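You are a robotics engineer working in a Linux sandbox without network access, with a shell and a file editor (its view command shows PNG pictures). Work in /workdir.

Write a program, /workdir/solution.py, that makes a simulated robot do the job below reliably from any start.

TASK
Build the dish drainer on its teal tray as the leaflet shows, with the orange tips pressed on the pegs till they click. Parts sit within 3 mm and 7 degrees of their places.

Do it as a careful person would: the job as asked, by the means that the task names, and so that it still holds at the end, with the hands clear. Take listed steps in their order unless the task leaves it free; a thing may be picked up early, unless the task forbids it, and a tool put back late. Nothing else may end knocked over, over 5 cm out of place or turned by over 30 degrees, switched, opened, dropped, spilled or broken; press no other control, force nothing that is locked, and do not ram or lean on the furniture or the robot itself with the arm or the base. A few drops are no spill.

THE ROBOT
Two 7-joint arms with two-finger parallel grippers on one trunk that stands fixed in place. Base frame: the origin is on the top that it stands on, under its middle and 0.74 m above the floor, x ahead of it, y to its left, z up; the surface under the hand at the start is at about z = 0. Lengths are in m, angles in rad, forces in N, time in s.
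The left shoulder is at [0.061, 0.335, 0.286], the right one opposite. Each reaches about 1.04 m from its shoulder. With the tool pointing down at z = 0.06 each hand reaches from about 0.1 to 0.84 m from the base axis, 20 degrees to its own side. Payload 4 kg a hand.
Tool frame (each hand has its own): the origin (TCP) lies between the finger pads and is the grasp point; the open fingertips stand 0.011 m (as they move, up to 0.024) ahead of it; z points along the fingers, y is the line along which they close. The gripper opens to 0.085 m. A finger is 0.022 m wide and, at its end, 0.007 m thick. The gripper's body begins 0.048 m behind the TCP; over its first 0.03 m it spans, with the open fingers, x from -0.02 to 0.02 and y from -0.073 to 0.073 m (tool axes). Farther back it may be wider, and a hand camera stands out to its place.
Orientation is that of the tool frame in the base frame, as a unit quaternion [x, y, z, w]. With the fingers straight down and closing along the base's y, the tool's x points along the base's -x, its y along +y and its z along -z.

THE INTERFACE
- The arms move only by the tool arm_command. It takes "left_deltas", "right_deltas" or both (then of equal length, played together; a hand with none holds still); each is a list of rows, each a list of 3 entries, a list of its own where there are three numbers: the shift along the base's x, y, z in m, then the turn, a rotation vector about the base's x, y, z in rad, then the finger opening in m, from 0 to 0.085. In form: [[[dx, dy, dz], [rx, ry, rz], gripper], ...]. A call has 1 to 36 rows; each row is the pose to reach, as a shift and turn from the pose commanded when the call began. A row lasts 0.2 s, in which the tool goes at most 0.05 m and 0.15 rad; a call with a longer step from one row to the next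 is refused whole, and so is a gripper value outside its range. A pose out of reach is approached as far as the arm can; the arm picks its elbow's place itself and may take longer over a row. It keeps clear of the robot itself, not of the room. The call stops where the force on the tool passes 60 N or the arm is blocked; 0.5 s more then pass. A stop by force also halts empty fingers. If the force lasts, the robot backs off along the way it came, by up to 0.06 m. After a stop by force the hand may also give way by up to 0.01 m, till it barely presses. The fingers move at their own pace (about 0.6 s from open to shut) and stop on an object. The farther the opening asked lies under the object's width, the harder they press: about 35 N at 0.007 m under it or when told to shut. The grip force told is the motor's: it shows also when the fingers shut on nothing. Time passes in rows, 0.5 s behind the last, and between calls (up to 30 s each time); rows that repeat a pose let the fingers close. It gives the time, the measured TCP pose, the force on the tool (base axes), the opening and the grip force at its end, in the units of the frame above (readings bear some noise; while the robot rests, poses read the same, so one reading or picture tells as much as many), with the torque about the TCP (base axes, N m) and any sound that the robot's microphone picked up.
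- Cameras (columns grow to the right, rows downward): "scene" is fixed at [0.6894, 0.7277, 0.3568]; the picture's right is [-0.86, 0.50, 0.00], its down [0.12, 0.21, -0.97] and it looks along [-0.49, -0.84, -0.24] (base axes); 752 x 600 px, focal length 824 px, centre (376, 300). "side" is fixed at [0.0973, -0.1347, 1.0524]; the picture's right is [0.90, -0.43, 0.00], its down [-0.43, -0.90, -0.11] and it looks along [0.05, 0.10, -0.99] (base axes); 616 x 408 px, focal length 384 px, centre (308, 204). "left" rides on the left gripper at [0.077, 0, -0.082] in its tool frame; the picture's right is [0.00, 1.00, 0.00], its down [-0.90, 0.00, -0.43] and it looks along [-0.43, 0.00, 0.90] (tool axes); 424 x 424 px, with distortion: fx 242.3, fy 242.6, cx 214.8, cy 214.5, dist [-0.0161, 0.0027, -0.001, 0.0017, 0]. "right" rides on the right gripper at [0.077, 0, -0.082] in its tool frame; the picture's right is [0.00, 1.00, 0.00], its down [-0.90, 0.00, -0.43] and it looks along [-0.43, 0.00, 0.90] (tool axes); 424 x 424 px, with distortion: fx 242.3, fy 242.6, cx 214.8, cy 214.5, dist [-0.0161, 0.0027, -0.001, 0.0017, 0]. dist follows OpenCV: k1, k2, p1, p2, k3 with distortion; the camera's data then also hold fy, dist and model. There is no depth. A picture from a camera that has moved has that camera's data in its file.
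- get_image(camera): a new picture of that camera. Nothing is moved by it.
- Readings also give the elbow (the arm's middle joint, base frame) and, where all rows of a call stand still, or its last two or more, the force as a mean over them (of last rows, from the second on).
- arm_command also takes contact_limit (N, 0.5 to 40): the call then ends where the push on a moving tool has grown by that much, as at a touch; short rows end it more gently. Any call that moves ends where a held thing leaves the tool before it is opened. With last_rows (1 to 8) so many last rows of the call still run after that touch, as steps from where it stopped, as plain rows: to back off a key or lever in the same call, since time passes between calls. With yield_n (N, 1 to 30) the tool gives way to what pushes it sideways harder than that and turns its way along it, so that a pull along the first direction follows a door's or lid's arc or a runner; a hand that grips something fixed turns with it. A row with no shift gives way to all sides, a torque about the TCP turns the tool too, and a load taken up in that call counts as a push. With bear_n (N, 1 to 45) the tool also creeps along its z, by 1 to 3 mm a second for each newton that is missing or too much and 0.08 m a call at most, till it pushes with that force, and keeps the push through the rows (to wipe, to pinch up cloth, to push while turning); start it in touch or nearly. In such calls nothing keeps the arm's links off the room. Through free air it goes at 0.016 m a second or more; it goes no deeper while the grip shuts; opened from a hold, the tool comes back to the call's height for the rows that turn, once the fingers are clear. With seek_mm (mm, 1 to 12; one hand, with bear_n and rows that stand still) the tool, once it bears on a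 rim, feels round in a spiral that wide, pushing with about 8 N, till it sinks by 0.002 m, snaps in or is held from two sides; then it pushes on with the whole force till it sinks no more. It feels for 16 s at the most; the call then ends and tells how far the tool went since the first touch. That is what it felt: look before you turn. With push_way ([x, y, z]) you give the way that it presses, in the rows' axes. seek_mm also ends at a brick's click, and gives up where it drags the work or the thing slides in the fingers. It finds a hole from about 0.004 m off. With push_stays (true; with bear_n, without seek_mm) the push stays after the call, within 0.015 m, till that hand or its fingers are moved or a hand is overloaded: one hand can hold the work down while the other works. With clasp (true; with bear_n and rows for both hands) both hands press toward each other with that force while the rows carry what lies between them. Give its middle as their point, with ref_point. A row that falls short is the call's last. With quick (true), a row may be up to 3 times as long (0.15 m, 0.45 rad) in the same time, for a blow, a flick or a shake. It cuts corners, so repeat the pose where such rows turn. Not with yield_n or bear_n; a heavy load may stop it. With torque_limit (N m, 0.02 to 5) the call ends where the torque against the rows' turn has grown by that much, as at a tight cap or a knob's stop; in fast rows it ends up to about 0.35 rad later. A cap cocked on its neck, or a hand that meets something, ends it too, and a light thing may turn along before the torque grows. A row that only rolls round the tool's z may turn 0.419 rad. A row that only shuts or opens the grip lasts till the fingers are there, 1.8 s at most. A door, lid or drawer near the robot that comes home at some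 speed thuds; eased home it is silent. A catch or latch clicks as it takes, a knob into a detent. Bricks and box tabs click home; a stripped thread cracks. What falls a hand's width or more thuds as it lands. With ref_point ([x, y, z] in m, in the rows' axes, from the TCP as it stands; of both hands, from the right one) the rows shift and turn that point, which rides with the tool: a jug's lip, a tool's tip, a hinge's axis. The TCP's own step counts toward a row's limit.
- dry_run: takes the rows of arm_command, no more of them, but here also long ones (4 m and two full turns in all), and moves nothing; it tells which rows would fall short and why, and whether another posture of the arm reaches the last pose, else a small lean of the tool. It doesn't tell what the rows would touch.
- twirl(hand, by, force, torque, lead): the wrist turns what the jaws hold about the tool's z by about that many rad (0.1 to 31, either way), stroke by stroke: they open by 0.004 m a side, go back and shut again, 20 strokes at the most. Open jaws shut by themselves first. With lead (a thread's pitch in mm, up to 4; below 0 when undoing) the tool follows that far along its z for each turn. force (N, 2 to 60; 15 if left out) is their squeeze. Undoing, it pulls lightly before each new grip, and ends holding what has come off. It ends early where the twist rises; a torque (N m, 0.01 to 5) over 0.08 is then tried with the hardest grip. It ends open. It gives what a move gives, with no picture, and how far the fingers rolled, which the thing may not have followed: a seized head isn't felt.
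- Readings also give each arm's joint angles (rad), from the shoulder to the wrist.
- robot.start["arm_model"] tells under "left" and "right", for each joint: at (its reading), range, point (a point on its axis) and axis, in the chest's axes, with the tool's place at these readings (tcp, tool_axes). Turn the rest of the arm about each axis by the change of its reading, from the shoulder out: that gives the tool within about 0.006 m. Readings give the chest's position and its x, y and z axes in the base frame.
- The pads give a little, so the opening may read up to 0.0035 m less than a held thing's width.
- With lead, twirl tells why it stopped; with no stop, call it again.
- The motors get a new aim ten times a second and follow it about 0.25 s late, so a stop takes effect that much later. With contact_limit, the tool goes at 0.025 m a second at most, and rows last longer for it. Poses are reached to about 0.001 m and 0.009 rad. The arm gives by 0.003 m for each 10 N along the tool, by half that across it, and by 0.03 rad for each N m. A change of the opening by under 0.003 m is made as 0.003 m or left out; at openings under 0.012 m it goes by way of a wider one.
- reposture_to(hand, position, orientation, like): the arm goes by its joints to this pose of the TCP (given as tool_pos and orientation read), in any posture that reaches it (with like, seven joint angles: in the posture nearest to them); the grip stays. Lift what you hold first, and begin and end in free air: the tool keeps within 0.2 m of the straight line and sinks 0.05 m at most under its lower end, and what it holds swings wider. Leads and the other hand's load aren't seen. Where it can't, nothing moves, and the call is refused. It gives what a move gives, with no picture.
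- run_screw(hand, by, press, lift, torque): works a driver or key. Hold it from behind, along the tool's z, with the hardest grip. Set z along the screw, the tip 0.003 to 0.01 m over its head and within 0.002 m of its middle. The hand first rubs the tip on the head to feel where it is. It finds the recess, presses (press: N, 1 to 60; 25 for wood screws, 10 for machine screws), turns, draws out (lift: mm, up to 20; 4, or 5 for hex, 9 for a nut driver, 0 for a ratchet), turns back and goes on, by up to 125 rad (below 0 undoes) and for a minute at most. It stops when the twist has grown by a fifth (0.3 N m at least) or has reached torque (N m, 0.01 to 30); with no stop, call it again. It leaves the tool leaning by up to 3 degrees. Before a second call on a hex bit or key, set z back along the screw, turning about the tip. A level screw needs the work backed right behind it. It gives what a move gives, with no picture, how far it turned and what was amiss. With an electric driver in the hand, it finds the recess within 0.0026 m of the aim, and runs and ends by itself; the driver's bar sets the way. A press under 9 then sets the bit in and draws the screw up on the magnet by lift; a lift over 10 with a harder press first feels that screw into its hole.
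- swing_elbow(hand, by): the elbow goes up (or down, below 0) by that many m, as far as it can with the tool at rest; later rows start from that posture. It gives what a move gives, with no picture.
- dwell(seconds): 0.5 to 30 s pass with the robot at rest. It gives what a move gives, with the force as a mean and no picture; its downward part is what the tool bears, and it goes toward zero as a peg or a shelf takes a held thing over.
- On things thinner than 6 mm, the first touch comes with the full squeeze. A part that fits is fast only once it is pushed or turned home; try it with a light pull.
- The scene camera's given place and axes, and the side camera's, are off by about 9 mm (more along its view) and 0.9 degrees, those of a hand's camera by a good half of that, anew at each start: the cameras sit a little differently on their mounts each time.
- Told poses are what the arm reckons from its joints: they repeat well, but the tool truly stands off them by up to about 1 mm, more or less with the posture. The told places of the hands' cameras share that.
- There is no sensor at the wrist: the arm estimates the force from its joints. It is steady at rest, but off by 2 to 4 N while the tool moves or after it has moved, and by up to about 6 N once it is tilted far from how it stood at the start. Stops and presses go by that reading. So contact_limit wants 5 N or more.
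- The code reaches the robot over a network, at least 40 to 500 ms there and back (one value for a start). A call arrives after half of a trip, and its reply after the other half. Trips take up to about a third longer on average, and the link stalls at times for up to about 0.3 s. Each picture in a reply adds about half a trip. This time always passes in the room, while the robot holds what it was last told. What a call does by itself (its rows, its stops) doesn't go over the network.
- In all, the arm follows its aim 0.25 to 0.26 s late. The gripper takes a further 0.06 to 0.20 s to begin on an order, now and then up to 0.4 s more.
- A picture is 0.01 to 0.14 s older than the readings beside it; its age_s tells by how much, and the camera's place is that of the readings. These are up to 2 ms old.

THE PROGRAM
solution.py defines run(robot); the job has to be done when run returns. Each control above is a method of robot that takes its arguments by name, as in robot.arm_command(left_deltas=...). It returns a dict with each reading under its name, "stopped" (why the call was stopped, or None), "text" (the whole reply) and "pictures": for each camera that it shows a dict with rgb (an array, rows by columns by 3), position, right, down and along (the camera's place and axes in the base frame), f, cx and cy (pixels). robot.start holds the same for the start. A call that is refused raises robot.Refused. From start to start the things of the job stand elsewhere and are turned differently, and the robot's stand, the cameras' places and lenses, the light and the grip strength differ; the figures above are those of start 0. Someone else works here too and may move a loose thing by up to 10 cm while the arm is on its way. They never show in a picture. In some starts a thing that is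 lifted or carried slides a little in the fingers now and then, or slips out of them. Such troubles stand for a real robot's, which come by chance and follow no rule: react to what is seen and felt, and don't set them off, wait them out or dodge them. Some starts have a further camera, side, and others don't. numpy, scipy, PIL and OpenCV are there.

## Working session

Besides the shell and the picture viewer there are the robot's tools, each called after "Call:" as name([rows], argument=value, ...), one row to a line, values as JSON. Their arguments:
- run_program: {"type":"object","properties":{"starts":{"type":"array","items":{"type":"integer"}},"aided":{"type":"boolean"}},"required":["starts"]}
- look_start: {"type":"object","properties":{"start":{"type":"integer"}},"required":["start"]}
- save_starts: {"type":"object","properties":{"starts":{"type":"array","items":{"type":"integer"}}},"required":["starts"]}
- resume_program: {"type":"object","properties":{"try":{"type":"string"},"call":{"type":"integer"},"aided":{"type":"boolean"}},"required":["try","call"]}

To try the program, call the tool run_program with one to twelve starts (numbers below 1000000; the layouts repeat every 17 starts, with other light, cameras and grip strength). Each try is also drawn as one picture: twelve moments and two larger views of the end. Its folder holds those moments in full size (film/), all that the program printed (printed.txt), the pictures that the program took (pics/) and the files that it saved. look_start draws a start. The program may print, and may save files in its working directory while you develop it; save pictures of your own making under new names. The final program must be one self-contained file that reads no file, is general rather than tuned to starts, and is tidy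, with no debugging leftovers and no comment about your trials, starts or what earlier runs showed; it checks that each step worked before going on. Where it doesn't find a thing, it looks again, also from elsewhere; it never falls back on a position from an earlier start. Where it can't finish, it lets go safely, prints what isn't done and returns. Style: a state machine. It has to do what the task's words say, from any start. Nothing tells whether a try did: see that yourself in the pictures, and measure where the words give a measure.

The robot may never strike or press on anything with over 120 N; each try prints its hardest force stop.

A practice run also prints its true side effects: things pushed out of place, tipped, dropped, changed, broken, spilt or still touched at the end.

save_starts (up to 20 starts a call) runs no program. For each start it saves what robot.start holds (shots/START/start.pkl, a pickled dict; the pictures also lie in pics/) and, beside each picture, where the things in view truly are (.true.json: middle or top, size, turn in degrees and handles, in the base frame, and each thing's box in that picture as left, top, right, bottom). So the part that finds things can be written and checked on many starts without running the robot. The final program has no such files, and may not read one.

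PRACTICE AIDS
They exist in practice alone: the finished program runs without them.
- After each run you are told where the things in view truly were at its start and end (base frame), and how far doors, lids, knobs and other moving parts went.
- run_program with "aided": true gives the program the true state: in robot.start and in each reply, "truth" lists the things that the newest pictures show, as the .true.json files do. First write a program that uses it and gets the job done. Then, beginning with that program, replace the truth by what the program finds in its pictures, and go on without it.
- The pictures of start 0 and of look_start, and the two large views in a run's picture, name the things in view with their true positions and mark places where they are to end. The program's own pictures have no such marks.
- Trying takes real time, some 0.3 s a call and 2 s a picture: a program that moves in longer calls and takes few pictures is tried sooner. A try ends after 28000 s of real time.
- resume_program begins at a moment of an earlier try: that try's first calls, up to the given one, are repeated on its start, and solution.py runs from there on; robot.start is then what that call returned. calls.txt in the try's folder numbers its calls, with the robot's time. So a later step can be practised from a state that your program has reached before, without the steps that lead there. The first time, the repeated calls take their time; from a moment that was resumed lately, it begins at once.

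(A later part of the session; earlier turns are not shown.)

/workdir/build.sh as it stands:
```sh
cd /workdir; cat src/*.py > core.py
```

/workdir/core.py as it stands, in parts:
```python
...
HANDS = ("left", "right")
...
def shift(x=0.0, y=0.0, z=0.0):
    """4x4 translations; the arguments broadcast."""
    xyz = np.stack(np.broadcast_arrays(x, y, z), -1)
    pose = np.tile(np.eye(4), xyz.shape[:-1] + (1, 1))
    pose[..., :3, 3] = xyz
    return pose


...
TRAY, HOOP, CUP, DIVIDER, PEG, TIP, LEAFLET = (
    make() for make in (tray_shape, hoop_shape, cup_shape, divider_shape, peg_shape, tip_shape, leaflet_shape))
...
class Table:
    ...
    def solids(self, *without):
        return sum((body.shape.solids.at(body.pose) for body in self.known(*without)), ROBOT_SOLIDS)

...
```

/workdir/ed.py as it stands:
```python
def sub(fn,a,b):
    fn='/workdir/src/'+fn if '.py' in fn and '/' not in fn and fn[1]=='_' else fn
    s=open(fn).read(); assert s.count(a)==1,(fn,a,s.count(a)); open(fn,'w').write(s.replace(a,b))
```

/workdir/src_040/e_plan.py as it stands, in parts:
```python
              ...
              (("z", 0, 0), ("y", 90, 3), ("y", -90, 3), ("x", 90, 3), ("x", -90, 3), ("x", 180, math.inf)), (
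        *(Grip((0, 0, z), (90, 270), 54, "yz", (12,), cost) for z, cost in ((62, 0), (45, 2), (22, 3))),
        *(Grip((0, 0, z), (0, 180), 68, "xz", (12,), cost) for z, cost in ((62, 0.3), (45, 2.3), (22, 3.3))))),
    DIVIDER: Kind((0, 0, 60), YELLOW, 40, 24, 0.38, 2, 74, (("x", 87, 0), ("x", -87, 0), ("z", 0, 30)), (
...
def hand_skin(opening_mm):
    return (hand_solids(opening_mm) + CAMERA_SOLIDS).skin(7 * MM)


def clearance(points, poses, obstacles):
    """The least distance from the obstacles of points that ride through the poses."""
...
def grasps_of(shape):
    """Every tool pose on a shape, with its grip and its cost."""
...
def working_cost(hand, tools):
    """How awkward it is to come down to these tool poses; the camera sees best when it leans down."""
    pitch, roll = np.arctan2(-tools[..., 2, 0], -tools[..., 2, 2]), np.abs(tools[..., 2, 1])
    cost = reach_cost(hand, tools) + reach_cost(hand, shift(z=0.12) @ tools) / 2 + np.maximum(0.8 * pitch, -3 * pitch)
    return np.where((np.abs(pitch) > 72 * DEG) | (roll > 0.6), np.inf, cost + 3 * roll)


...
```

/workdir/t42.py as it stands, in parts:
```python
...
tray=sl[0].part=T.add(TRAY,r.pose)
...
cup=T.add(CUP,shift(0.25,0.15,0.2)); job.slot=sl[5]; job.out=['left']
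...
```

```bash
cd /workdir; python - <<'E'
from ed import sub
sub('src/e_plan.py','((62, 0), (45, 2), (22, 3))','((62, 0), (45, 2), (22, 3), (76, 6))')
sub('src/e_plan.py','((62, 0.3), (45, 2.3), (22, 3.3))','((62, 0.3), (45, 2.3), (22, 3.3), (76, 6.3))')
E
sh build.sh; cat >> t42.py <<'E'
import pickle; pickle.dump((cup.pose,tray.pose),open('cup42.pkl','wb'))
ob=T.solids(cup); G,gr,co=grasps_of(CUP); print(cup.pose[:3,:3])
res=[]
for h in HANDS:
    wc=working_cost(h,cup.pose@G)
    for g in np.flatnonzero(np.isfinite(wc)):
        tool=cup.pose@G[g]; res.append((clearance(hand_skin(round(gr[g].width)+14),shift(z=np.array([0,0.015,0.04,0.09]))@tool,ob),h,gr[g].point,gr[g].width,tool[:3,2],wc[g]))
for r in sorted(res,key=lambda r:-r[0])[:6]: print(r)
E
timeout 100 python t42.py
```

```text
0.8585876274009586
cutlery cup, start: looking for the tray.
cutlery cup, start: looking for the cup.
State.FIND [0.28  0.121 0.   ] 1 4.439743757247925
State.CHOOSE [0.258 0.156 0.069] [0.102 0.973 0.207] 0 20.952560901641846
State.APPROACH ('left', np.float64(30.108981383866308), True, False, 54) 24.338759422302246
[[ 0.979 -0.176  0.102]
 [-0.062  0.222  0.973]
 [-0.194 -0.959  0.207]]
(np.float64(0.012789946028196879), 'left', (0, 0, 76), 54, array([-0.202, -0.158, -0.967]), np.float64(1.2901155487641298))
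(np.float64(0.012452100754189111), 'left', (0, 0, 76), 54, array([-0.157, -0.838, -0.522]), np.float64(1.915739272662031))
(np.float64(0.012056298506543852), 'left', (0, 0, 76), 54, array([-0.204, -0.294, -0.934]), np.float64(1.947830398692321))
(np.float64(0.012056298506543835), 'left', (0, 0, 76), 54, array([-0.204, -0.294, -0.934]), np.float64(1.2634739862097288))
(np.float64(0.012056298506543835), 'right', (0, 0, 76), 54, array([-0.204, -0.294, -0.934]), np.float64(2.613020002879944))
(np.float64(0.01172505444166885), 'left', (0, 0, 76), 54, array([-0.177, -0.731, -0.659]), np.float64(1.9201924112804467))
```

```bash
cd /workdir; sh build.sh; cp core.py solution.py; cp core.py core_041.py; rm -rf src_041; cp -r src src_041; python -c "import solution"; diff core_040.py solution.py | grep -c '^>'; tail -4 solution.py
```

```text
8


def run(robot):
    Job(robot).run()
```

Call:
run_program(starts=[260,261,262,263,264,265,266,267,268,269])

```text
start 260: the program ran to its end; ended at 655 s after 297 calls; force stops 0; side effects: none; picture: runs/041_start260/film.png
truly, at the start (base frame, m): drainer tray middle [0.284, 0.11, 0.017], turned -98.0 degrees; plate hoop middle [0.369, 0.422, 0.053], turned -79.0 degrees; plate hoop middle [0.377, 0.383, 0.053], turned -79.0 degrees; plate hoop middle [0.384, 0.344, 0.053], turned -79.0 degrees; plate hoop middle [0.392, 0.304, 0.053], turned -79.0 degrees; cup peg middle [0.156, -0.23, 0.061], turned -93.0 degrees; cup peg middle [0.2, -0.233, 0.061], turned -93.0 degrees; cup peg middle [0.244, -0.235, 0.061], turned -93.0 degrees; cutlery cup middle [0.338, -0.113, 0.039], turned -73.0 degrees; cup divider middle [0.29, -0.238, 0.055], turned -93.0 degrees; peg tip middle [0.155, 0.016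, 0.009], turned 55.0 degrees; peg tip middle [0.165, 0.07, 0.009], turned 43.0 degrees; peg tip middle [0.236, 0.285, 0.009], turned -100.0 degrees; soap pump middle [0.325, 0.805, 0.079], turned -90.0 degrees; soap pump middle [0.385, 0.805, 0.079], turned -90.0 degrees; dish drainer leaflet middle [0.523, 0.042, 0.133], turned -98.0 degrees
truly, at the end (base frame, m): drainer tray middle [0.284, 0.11, 0.017], turned -98.0 degrees; plate hoop middle [0.285, 0.122, 0.059], turned -97.0 degrees; plate hoop middle [0.29, 0.153, 0.059], turned -98.0 degrees; plate hoop middle [0.294, 0.185, 0.059], turned -97.0 degrees; plate hoop middle [0.299, 0.217, 0.059], turned -98.0 degrees; cup peg middle [0.237, 0.08, 0.067], turned 22.0 degrees; cup peg middle [0.229, 0.02, 0.067], turned 68.0 degrees; cup peg middle [0.32, 0.068, 0.067], turned -10.0 degrees; cutlery cup middle [0.296, 0.012, 0.053], turned -98.0 degrees; cup divider middle [0.296, 0.012, 0.065], turned -98.0 degrees; peg tip middle [0.229, 0.02, 0.116], turned 36.0 degrees; peg tip middle [0.32, 0.068, 0.116], turned 15.0 degrees; peg tip middle [0.237, 0.08, 0.116], turned -136.0 degrees; trivet frame middle [0.28, -0.64, 0.01], turned -90.0 degrees; tile shard middle [0.215, -0.469, 0.007], turned -37.0 degrees; tile shard middle [0.307, -0.469, 0.007], turned -94.0 degrees
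The dish drainer is built.

start 261: the program ran to its end; ended at 708 s after 327 calls; force stops 0; side effects: none; picture: runs/041_start261/film.png
truly, at the start (base frame, m): drainer tray middle [0.294, 0.093, 0.017], turned -62.0 degrees; plate hoop middle [0.3, 0.436, 0.053], turned -97.0 degrees; plate hoop middle [0.294, 0.396, 0.053], turned -97.0 degrees; plate hoop middle [0.289, 0.357, 0.053], turned -97.0 degrees; plate hoop middle [0.284, 0.317, 0.053], turned -97.0 degrees; cup peg middle [0.262, -0.206, 0.061], turned -90.0 degrees; cup peg middle [0.306, -0.206, 0.061], turned -90.0 degrees; cup peg middle [0.35, -0.206, 0.061], turned -90.0 degrees; cutlery cup middle [0.177, -0.289, 0.039], turned -79.0 degrees; cup divider middle [0.396, -0.206, 0.055], turned -90.0 degrees; peg tip middle [0.473, -0.159, 0.009], turned 74.0 degrees; peg tip middle [0.292, -0.136, 0.009], turned -21.0 degrees; peg tip middle [0.476, -0.083, 0.009], turned 117.0 degrees; dish drainer leaflet middle [0.615, -0.019, 0.133], turned -92.0 degrees; peg block middle [0.33, -0.206, 0.014], turned -90.0 degrees; tile shard middle [0.455, -0.373, 0.007], turned -38.0 degrees
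truly, at the end (base frame, m): drainer tray middle [0.293, 0.093, 0.017], turned -62.0 degrees; plate hoop middle [0.258, 0.16, 0.059], turned 117.0 degrees; plate hoop middle [0.286, 0.105, 0.059], turned -62.0 degrees; plate hoop middle [0.273, 0.132, 0.059], turned -62.0 degrees; plate hoop middle [0.243, 0.189, 0.059], turned -63.0 degrees; cup peg middle [0.272, 0.041, 0.067], turned -61.0 degrees; cup peg middle [0.3, -0.012, 0.067], turned -62.0 degrees; cup peg middle [0.347, 0.081, 0.067], turned -63.0 degrees; cutlery cup middle [0.36, 0.02, 0.053], turned -62.0 degrees; cup divider middle [0.359, 0.02, 0.065], turned -63.0 degrees; peg tip middle [0.3, -0.012, 0.116], turned 103.0 degrees; peg tip middle [0.272, 0.041, 0.116], turned -4.0 degrees; peg tip middle [0.347, 0.081, 0.116], turned 143.0 degrees; tile shard middle [0.265, -0.469, 0.007], turned -37.0 degrees; trivet frame middle [0.33, -0.64, 0.01], turned -90.0 degrees; tile shard middle [0.357, -0.469, 0.007], turned -94.0 degrees
hoop 2, align: the part has slid in the fingers.
hoop 4, carry: backing off.
hoop 4, recover: the part is not in the fingers.
hoop 4, recover: looking for the hoop.
The dish drainer is built.

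start 262: the program ran to its end; ended at 641 s after 311 calls; force stops 0; side effects: none; picture: runs/041_start262/film.png
truly, at the start (base frame, m): drainer tray middle [0.182, 0.008, 0.017], turned -100.0 degrees; plate hoop middle [0.302, 0.315, 0.053], turned -99.0 degrees; plate hoop middle [0.295, 0.276, 0.053], turned -99.0 degrees; plate hoop middle [0.289, 0.236, 0.053], turned -99.0 degrees; plate hoop middle [0.283, 0.197, 0.053], turned -99.0 degrees; cup peg middle [0.185, -0.323, 0.061], turned -85.0 degrees; cup peg middle [0.229, -0.319, 0.061], turned -85.0 degrees; cup peg middle [0.273, -0.314, 0.061], turned -85.0 degrees; cutlery cup middle [0.123, -0.205, 0.039], turned 36.0 degrees; cup divider middle [0.319, -0.31, 0.055], turned -85.0 degrees; peg tip middle [0.038, 0.222, 0.009], turned -85.0 degrees; peg tip middle [0.33, 0.014, 0.009], turned 51.0 degrees; peg tip middle [0.039, -0.228, 0.009], turned -111.0 degrees; dish drainer leaflet middle [0.499, -0.008, 0.133], turned -96.0 degrees; mosaic trivet leaflet middle [0.529, -0.74, 0.133], turned -90.0 degrees; tile shard middle [0.347, -0.566, 0.007], turned -100.0 degrees
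truly, at the end (base frame, m): drainer tray middle [0.182, 0.008, 0.017], turned -100.0 degrees; plate hoop middle [0.184, 0.02, 0.059], turned -100.0 degrees; plate hoop middle [0.189, 0.051, 0.059], turned -100.0 degrees; plate hoop middle [0.195, 0.083, 0.059], turned -100.0 degrees; plate hoop middle [0.2, 0.114, 0.059], turned -100.0 degrees; cup peg middle [0.135, -0.02, 0.067], turned -86.0 degrees; cup peg middle [0.124, -0.079, 0.067], turned -10.0 degrees; cup peg middle [0.218, -0.035, 0.067], turned -10.0 degrees; cutlery cup middle [0.191, -0.091, 0.053], turned -100.0 degrees; cup divider middle [0.191, -0.091, 0.065], turned -99.0 degrees; peg tip middle [0.135, -0.02, 0.116], turned -64.0 degrees; peg tip middle [0.218, -0.035, 0.116], turned 55.0 degrees; peg tip middle [0.124, -0.079, 0.116], turned -121.0 degrees; soap pump middle [0.275, 0.705, 0.079], turned -90.0 degrees; soap pump middle [0.335, 0.705, 0.079], turned -90.0 degrees; tile shard middle [0.257, -0.569, 0.007], turned -94.0 degrees
hoop 3, align: the part has slid in the fingers.
cutlery cup, carry: the part has slid in the fingers.
The dish drainer is built.

start 263: the program ran to its end; ended at 687 s after 313 calls; force stops 0; side effects: none; picture: runs/041_start263/film.png
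truly, at the start (base frame, m): drainer tray middle [0.229, 0.151, 0.017], turned -90.0 degrees; plate hoop middle [0.262, 0.498, 0.053], turned -117.0 degrees; plate hoop middle [0.244, 0.462, 0.053], turned -117.0 degrees; plate hoop middle [0.226, 0.426, 0.053], turned -117.0 degrees; plate hoop middle [0.208, 0.391, 0.053], turned -117.0 degrees; cup peg middle [0.086, -0.195, 0.061], turned -83.0 degrees; cup peg middle [0.129, -0.19, 0.061], turned -83.0 degrees; cup peg middle [0.173, -0.185, 0.061], turned -83.0 degrees; cutlery cup middle [0.206, -0.075, 0.039], turned 165.0 degrees; cup divider middle [0.219, -0.179, 0.055], turned -83.0 degrees; peg tip middle [0.012, 0.083, 0.009], turned -3.0 degrees; peg tip middle [0.374, 0.144, 0.009], turned 172.0 degrees; peg tip middle [0.329, -0.096, 0.009], turned 18.0 degrees; dish drainer leaflet middle [0.514, 0.102, 0.133], turned -93.0 degrees; hoop block middle [0.235, 0.444, 0.013], turned -117.0 degrees; peg block middle [0.153, -0.187, 0.014], turned -83.0 degrees
truly, at the end (base frame, m): drainer tray middle [0.229, 0.151, 0.017], turned -90.0 degrees; plate hoop middle [0.229, 0.227, 0.059], turned -90.0 degrees; plate hoop middle [0.229, 0.258, 0.059], turned -90.0 degrees; plate hoop middle [0.229, 0.195, 0.059], turned -90.0 degrees; plate hoop middle [0.229, 0.163, 0.059], turned -90.0 degrees; cup peg middle [0.187, 0.114, 0.067], turned 149.0 degrees; cup peg middle [0.187, 0.055, 0.067], turned 16.0 degrees; cup peg middle [0.271, 0.115, 0.067], turned -90.0 degrees; cutlery cup middle [0.255, 0.055, 0.053], turned 90.0 degrees; cup divider middle [0.255, 0.055, 0.065], turned -91.0 degrees; peg tip middle [0.187, 0.114, 0.116], turned -171.0 degrees; peg tip middle [0.187, 0.055, 0.116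], turned 144.0 degrees; peg tip middle [0.271, 0.115, 0.116], turned 32.0 degrees; trivet frame middle [0.23, -0.59, 0.01], turned -90.0 degrees; hoop block middle [0.235, 0.444, 0.013], turned -117.0 degrees; tile shard middle [0.256, -0.419, 0.007], turned -94.0 degrees
The dish drainer is built.

start 264: the program ran to its end; ended at 1097 s after 519 calls; force stops 0; side effects: none; picture: runs/041_start264/film.png
truly, at the start (base frame, m): drainer tray middle [0.284, -0.008, 0.017], turned -79.0 degrees; plate hoop middle [0.202, 0.379, 0.053], turned -104.0 degrees; plate hoop middle [0.193, 0.34, 0.053], turned -104.0 degrees; plate hoop middle [0.184, 0.301, 0.053], turned -104.0 degrees; plate hoop middle [0.174, 0.262, 0.053], turned -104.0 degrees; cup peg middle [0.217, -0.3, 0.061], turned -62.0 degrees; cup peg middle [0.256, -0.279, 0.061], turned -62.0 degrees; cup peg middle [0.294, -0.259, 0.061], turned -62.0 degrees; cutlery cup middle [0.561, -0.27, 0.039], turned 166.0 degrees; cup divider middle [0.335, -0.237, 0.055], turned -62.0 degrees; peg tip middle [0.441, -0.225, 0.009], turned 26.0 degrees; peg tip middle [0.291, 0.323, 0.009], turned -113.0 degrees; peg tip middle [0.11, 0.037, 0.009], turned 42.0 degrees; dish drainer leaflet middle [0.566, 0.038, 0.133], turned -94.0 degrees; tile shard middle [0.405, -0.424, 0.007], turned -38.0 degrees; tile shard middle [0.307, -0.423, 0.007], turned -120.0 degrees
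truly, at the end (base frame, m): drainer tray middle [0.284, -0.008, 0.017], turned -79.0 degrees; plate hoop middle [0.263, 0.098, 0.059], turned -79.0 degrees; plate hoop middle [0.276, 0.036, 0.059], turned -79.0 degrees; plate hoop middle [0.282, 0.004, 0.059], turned -78.0 degrees; plate hoop middle [0.269, 0.067, 0.059], turned -79.0 degrees; cup peg middle [0.25, -0.051, 0.067], turned -139.0 degrees; cup peg middle [0.262, -0.11, 0.067], turned 12.0 degrees; cup peg middle [0.332, -0.035, 0.067], turned 35.0 degrees; cutlery cup middle [0.328, -0.096, 0.053], turned -79.0 degrees; cup divider middle [0.328, -0.097, 0.065], turned -80.0 degrees; peg tip middle [0.332, -0.035, 0.116], turned 51.0 degrees; peg tip middle [0.249, -0.053, 0.128], turned -37.0 degrees; peg tip middle [0.262, -0.11, 0.116], turned 8.0 degrees; soap pump middle [0.325, 0.755, 0.079], turned -90.0 degrees; tile shard middle [0.215, -0.519, 0.007], turned -37.0 degrees; soap pump middle [0.385, 0.755, 0.079], turned -90.0 degrees
cutlery cup, grasp: looking for the cup.
cutlery cup, carry: the part has slid in the fingers.
tip 3, carry: backing off.
tip 3, recover: the part is not in the fingers.
tip 3, recover: looking for the tip.
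tip 3, insert: backing off.
tip 3, insert: backing off.
tip 3, insert: backing off.
tip 3, insert: backing off.
tip 3, insert: backing off.
tip 3, insert: backing off.
tip 3, insert: backing off.
tip 3, insert: backing off.
Not done: tip 3.

start 265: the program ran to its end; ended at 716 s after 310 calls; force stops 0; side effects: none; picture: runs/041_start265/film.png
truly, at the start (base frame, m): drainer tray middle [0.217, 0.053, 0.017], turned -109.0 degrees; plate hoop middle [0.243, 0.374, 0.053], turned -86.0 degrees; plate hoop middle [0.246, 0.334, 0.053], turned -86.0 degrees; plate hoop middle [0.249, 0.294, 0.053], turned -86.0 degrees; plate hoop middle [0.252, 0.254, 0.053], turned -86.0 degrees; cup peg middle [0.18, -0.299, 0.061], turned -95.0 degrees; cup peg middle [0.224, -0.302, 0.061], turned -95.0 degrees; cup peg middle [0.268, -0.306, 0.061], turned -95.0 degrees; cutlery cup middle [0.209, -0.185, 0.039], turned 118.0 degrees; cup divider middle [0.314, -0.31, 0.055], turned -95.0 degrees; peg tip middle [0.44, 0.216, 0.009], turned 124.0 degrees; peg tip middle [0.349, 0.317, 0.009], turned 114.0 degrees; peg tip middle [0.375, -0.122, 0.009], turned -126.0 degrees; dish drainer leaflet middle [0.51, -0.029, 0.133], turned -88.0 degrees; hoop block middle [0.248, 0.314, 0.013], turned -86.0 degrees; tile shard middle [0.405, -0.423, 0.007], turned -38.0 degrees
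truly, at the end (base frame, m): drainer tray middle [0.217, 0.053, 0.017], turned -109.0 degrees; plate hoop middle [0.231, 0.095, 0.059], turned -109.0 degrees; plate hoop middle [0.22, 0.065, 0.059], turned -109.0 degrees; plate hoop middle [0.241, 0.125, 0.059], turned -109.0 degrees; plate hoop middle [0.251, 0.155, 0.059], turned -109.0 degrees; cup peg middle [0.165, 0.033, 0.067], turned 39.0 degrees; cup peg middle [0.146, -0.024, 0.067], turned -3.0 degrees; cup peg middle [0.245, 0.005, 0.067], turned -19.0 degrees; cutlery cup middle [0.21, -0.046, 0.053], turned 71.0 degrees; cup divider middle [0.209, -0.046, 0.065], turned -108.0 degrees; peg tip middle [0.165, 0.033, 0.116], turned 57.0 degrees; peg tip middle [0.146, -0.024, 0.116], turned 30.0 degrees; peg tip middle [0.245, 0.005, 0.116], turned -100.0 degrees; tile shard middle [0.215, -0.519, 0.007], turned -37.0 degrees; tile shard middle [0.307, -0.519, 0.007], turned -94.0 degrees; trivet frame middle [0.28, -0.69, 0.01], turned -90.0 degrees
The dish drainer is built.

start 266: the program ran to its end; ended at 703 s after 313 calls; force stops 0; side effects: none; picture: runs/041_start266/film.png
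truly, at the start (base frame, m): drainer tray middle [0.261, 0.034, 0.017], turned 58.0 degrees; plate hoop middle [0.336, 0.344, 0.053], turned -86.0 degrees; plate hoop middle [0.339, 0.304, 0.053], turned -86.0 degrees; plate hoop middle [0.341, 0.264, 0.053], turned -86.0 degrees; plate hoop middle [0.344, 0.224, 0.053], turned -86.0 degrees; cup peg middle [0.342, -0.23, 0.061], turned -98.0 degrees; cup peg middle [0.386, -0.236, 0.061], turned -98.0 degrees; cup peg middle [0.429, -0.243, 0.061], turned -98.0 degrees; cutlery cup middle [0.131, -0.187, 0.039], turned -29.0 degrees; cup divider middle [0.475, -0.25, 0.055], turned -98.0 degrees; peg tip middle [0.451, -0.124, 0.009], turned -103.0 degrees; peg tip middle [0.431, 0.028, 0.009], turned 64.0 degrees; peg tip middle [0.224, -0.173, 0.009], turned -82.0 degrees; dish drainer leaflet middle [0.586, 0.125, 0.133], turned -95.0 degrees; peg block middle [0.41, -0.24, 0.014], turned -98.0 degrees; tile shard middle [0.455, -0.423, 0.007], turned -38.0 degrees
truly, at the end (base frame, m): drainer tray middle [0.261, 0.034, 0.017], turned 58.0 degrees; plate hoop middle [0.255, 0.024, 0.059], turned -123.0 degrees; plate hoop middle [0.238, -0.004, 0.059], turned -123.0 degrees; plate hoop middle [0.221, -0.03, 0.059], turned -122.0 degrees; plate hoop middle [0.204, -0.058, 0.059], turned -123.0 degrees; cup peg middle [0.316, 0.041, 0.067], turned -62.0 degrees; cup peg middle [0.348, 0.092, 0.067], turned -123.0 degrees; cup peg middle [0.246, 0.086, 0.067], turned -33.0 degrees; cutlery cup middle [0.292, 0.128, 0.053], turned 58.0 degrees; cup divider middle [0.292, 0.129, 0.065], turned -123.0 degrees; peg tip middle [0.246, 0.086, 0.116], turned -62.0 degrees; peg tip middle [0.348, 0.092, 0.116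], turned 76.0 degrees; peg tip middle [0.316, 0.041, 0.116], turned -64.0 degrees; tile shard middle [0.265, -0.519, 0.007], turned -37.0 degrees; tile shard middle [0.357, -0.519, 0.007], turned -94.0 degrees; tile shard middle [0.27, -0.421, 0.007], turned -94.0 degrees
cutlery cup, grasp: looking for the cup.
The dish drainer is built.

start 267: the program ran to its end; ended at 675 s after 305 calls; force stops 0; side effects: none; picture: runs/041_start267/film.png
truly, at the start (base frame, m): drainer tray middle [0.338, -0.033, 0.017], turned -90.0 degrees; plate hoop middle [0.271, 0.291, 0.053], turned -95.0 degrees; plate hoop middle [0.268, 0.251, 0.053], turned -95.0 degrees; plate hoop middle [0.264, 0.211, 0.053], turned -95.0 degrees; plate hoop middle [0.261, 0.171, 0.053], turned -95.0 degrees; cup peg middle [0.226, -0.401, 0.061], turned -81.0 degrees; cup peg middle [0.269, -0.394, 0.061], turned -81.0 degrees; cup peg middle [0.313, -0.388, 0.061], turned -81.0 degrees; cutlery cup middle [0.383, -0.262, 0.039], turned -93.0 degrees; cup divider middle [0.358, -0.381, 0.055], turned -81.0 degrees; peg tip middle [0.163, 0.107, 0.009], turned -147.0 degrees; peg tip middle [0.477, -0.022, 0.009], turned -85.0 degrees; peg tip middle [0.276, -0.225, 0.009], turned -133.0 degrees; dish drainer leaflet middle [0.616, -0.073, 0.133], turned -92.0 degrees; tile shard middle [0.455, -0.524, 0.007], turned -38.0 degrees; tile shard middle [0.447, -0.616, 0.007], turned -100.0 degrees
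truly, at the end (base frame, m): drainer tray middle [0.338, -0.033, 0.017], turned -90.0 degrees; plate hoop middle [0.338, -0.021, 0.059], turned -90.0 degrees; plate hoop middle [0.338, 0.011, 0.059], turned -90.0 degrees; plate hoop middle [0.338, 0.043, 0.059], turned -90.0 degrees; plate hoop middle [0.338, 0.075, 0.059], turned -90.0 degrees; cup peg middle [0.296, -0.069, 0.067], turned -105.0 degrees; cup peg middle [0.296, -0.129, 0.067], turned -2.0 degrees; cup peg middle [0.38, -0.069, 0.067], turned -1.0 degrees; cutlery cup middle [0.364, -0.129, 0.053], turned -89.0 degrees; cup divider middle [0.364, -0.129, 0.065], turned -89.0 degrees; peg tip middle [0.296, -0.129, 0.116], turned 168.0 degrees; peg tip middle [0.38, -0.069, 0.116], turned -82.0 degrees; peg tip middle [0.296, -0.069, 0.116], turned -116.0 degrees; tile shard middle [0.27, -0.521, 0.007], turned -94.0 degrees; tile shard middle [0.265, -0.619, 0.007], turned -37.0 degrees; tile shard middle [0.357, -0.523, 0.007], turned -120.0 degrees
cutlery cup, carry: the part has slid in the fingers.
divider, carry: the part has slid in the fingers.
The dish drainer is built.

start 268: the program ran to its end; ended at 625 s after 303 calls; force stops 0; side effects: none; picture: runs/041_start268/film.png
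truly, at the start (base frame, m): drainer tray middle [0.28, 0.12, 0.017], turned -176.0 degrees; plate hoop middle [0.187, 0.367, 0.053], turned -92.0 degrees; plate hoop middle [0.185, 0.327, 0.053], turned -92.0 degrees; plate hoop middle [0.184, 0.287, 0.053], turned -92.0 degrees; plate hoop middle [0.182, 0.247, 0.053], turned -92.0 degrees; cup peg middle [0.239, -0.17, 0.061], turned -89.0 degrees; cup peg middle [0.283, -0.169, 0.061], turned -89.0 degrees; cup peg middle [0.327, -0.168, 0.061], turned -89.0 degrees; cutlery cup middle [0.198, -0.023, 0.039], turned 110.0 degrees; cup divider middle [0.373, -0.166, 0.055], turned -89.0 degrees; peg tip middle [0.252, 0.444, 0.009], turned -166.0 degrees; peg tip middle [0.421, -0.048, 0.009], turned -160.0 degrees; peg tip middle [0.214, -0.266, 0.009], turned 37.0 degrees; dish drainer leaflet middle [0.574, 0.105, 0.133], turned -91.0 degrees; peg block middle [0.307, -0.168, 0.014], turned -89.0 degrees; tile shard middle [0.405, -0.323, 0.007], turned -38.0 degrees
truly, at the end (base frame, m): drainer tray middle [0.28, 0.12, 0.017], turned -176.0 degrees; plate hoop middle [0.356, 0.126, 0.059], turned -176.0 degrees; plate hoop middle [0.292, 0.121, 0.059], turned -176.0 degrees; plate hoop middle [0.324, 0.124, 0.059], turned -175.0 degrees; plate hoop middle [0.388, 0.128, 0.059], turned 5.0 degrees; cup peg middle [0.241, 0.159, 0.067], turned -100.0 degrees; cup peg middle [0.181, 0.155, 0.067], turned 4.0 degrees; cup peg middle [0.248, 0.075, 0.067], turned -85.0 degrees; cutlery cup middle [0.186, 0.087, 0.053], turned -176.0 degrees; cup divider middle [0.186, 0.087, 0.065], turned 4.0 degrees; peg tip middle [0.181, 0.155, 0.116], turned 110.0 degrees; peg tip middle [0.248, 0.075, 0.116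], turned -141.0 degrees; peg tip middle [0.241, 0.159, 0.116], turned -19.0 degrees; trivet frame middle [0.28, -0.59, 0.01], turned -90.0 degrees; tile shard middle [0.215, -0.419, 0.007], turned -37.0 degrees; tile shard middle [0.307, -0.419, 0.007], turned -94.0 degrees
hoop 4, carry: the part has slid in the fingers.
The dish drainer is built.

start 269: the program ran to its end; ended at 921 s after 359 calls; force stops 0; side effects: none; picture: runs/041_start269/film.png
truly, at the start (base frame, m): drainer tray middle [0.25, -0.024, 0.017], turned -3.0 degrees; plate hoop middle [0.277, 0.237, 0.053], turned -108.0 degrees; plate hoop middle [0.264, 0.199, 0.053], turned -108.0 degrees; plate hoop middle [0.252, 0.161, 0.053], turned -108.0 degrees; plate hoop middle [0.239, 0.123, 0.053], turned -108.0 degrees; cup peg middle [0.158, -0.348, 0.061], turned -90.0 degrees; cup peg middle [0.202, -0.348, 0.061], turned -90.0 degrees; cup peg middle [0.246, -0.348, 0.061], turned -90.0 degrees; cutlery cup middle [0.069, -0.449, 0.039], turned -89.0 degrees; cup divider middle [0.292, -0.348, 0.055], turned -90.0 degrees; peg tip middle [0.311, -0.193, 0.009], turned -159.0 degrees; peg tip middle [0.136, -0.228, 0.009], turned -141.0 degrees; peg tip middle [0.395, -0.375, 0.009], turned -92.0 degrees; dish drainer leaflet middle [0.526, -0.049, 0.133], turned -86.0 degrees; tile shard middle [0.405, -0.524, 0.007], turned -38.0 degrees; tile shard middle [0.307, -0.523, 0.007], turned -120.0 degrees
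truly, at the end (base frame, m): drainer tray middle [0.25, -0.024, 0.017], turned -3.0 degrees; plate hoop middle [0.238, -0.024, 0.059], turned 177.0 degrees; plate hoop middle [0.206, -0.022, 0.059], turned 177.0 degrees; plate hoop middle [0.174, -0.02, 0.059], turned 177.0 degrees; plate hoop middle [0.142, -0.019, 0.059], turned 177.0 degrees; cup peg middle [0.284, -0.068, 0.067], turned -93.0 degrees; cup peg middle [0.344, -0.072, 0.067], turned -153.0 degrees; cup peg middle [0.288, 0.015, 0.067], turned 62.0 degrees; cutlery cup middle [0.347, -0.004, 0.053], turned 177.0 degrees; cup divider middle [0.347, -0.005, 0.065], turned -3.0 degrees; peg tip middle [0.344, -0.072, 0.116], turned -144.0 degrees; peg tip middle [0.284, -0.068, 0.116], turned -144.0 degrees; peg tip middle [0.288, 0.015, 0.116], turned -43.0 degrees; soap pump middle [0.325, 0.655, 0.079], turned -90.0 degrees; soap pump middle [0.385, 0.655, 0.079], turned -90.0 degrees; tile shard middle [0.22, -0.521, 0.007], turned -94.0 degrees
cutlery cup, grasp: looking for the cup.
cutlery cup, carry: backing off.
cutlery cup, recover: the part is not in the fingers.
cutlery cup, recover: looking for the cup.
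The dish drainer is built.
```

```bash
cd /workdir; cmp solution.py runs/041_start269/solution.py && echo same
```

```text
same
```

View /workdir/runs/041_start264/film.png

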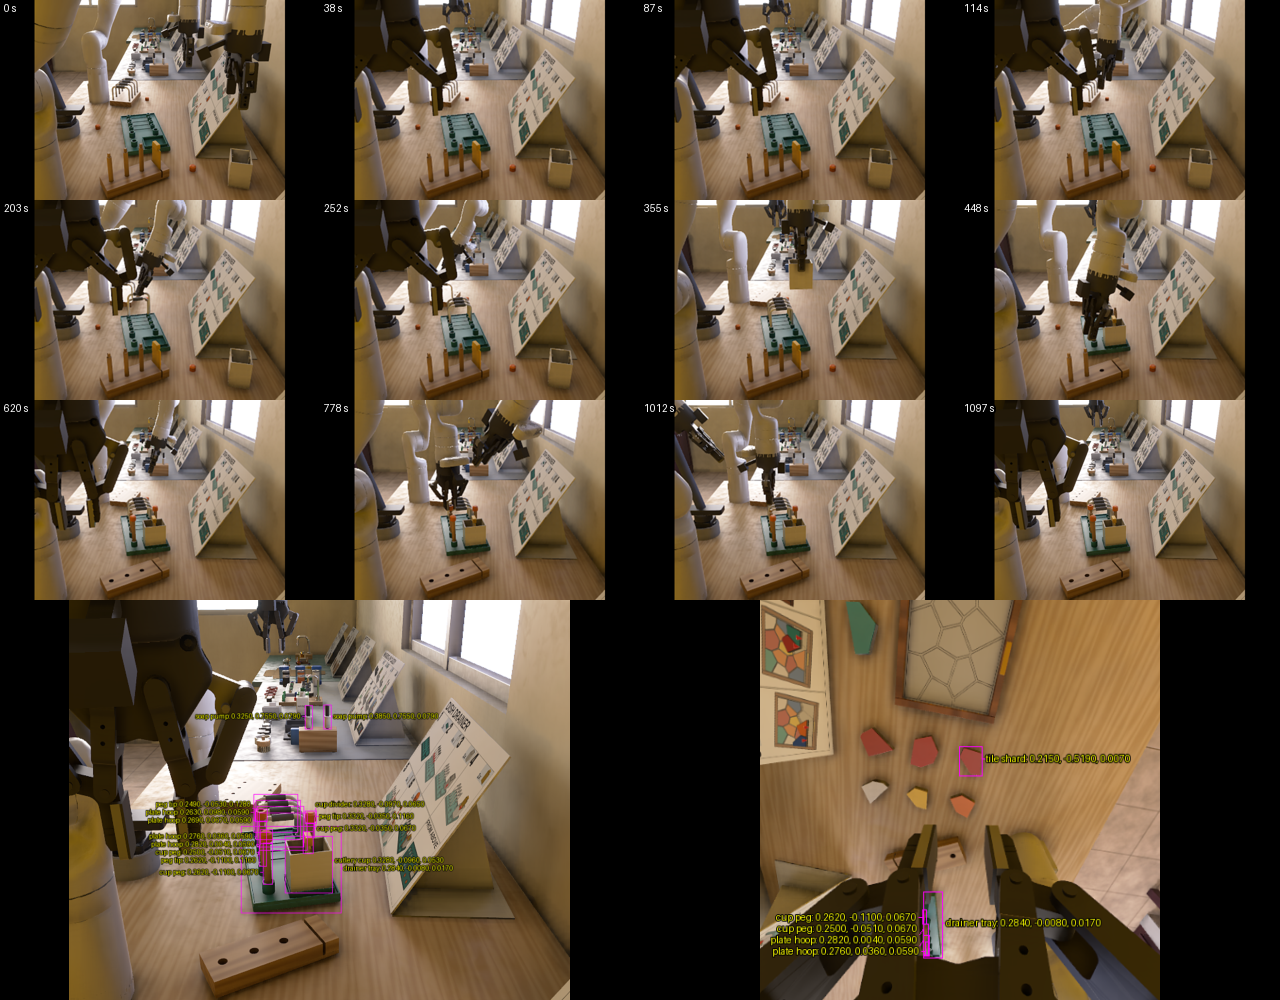

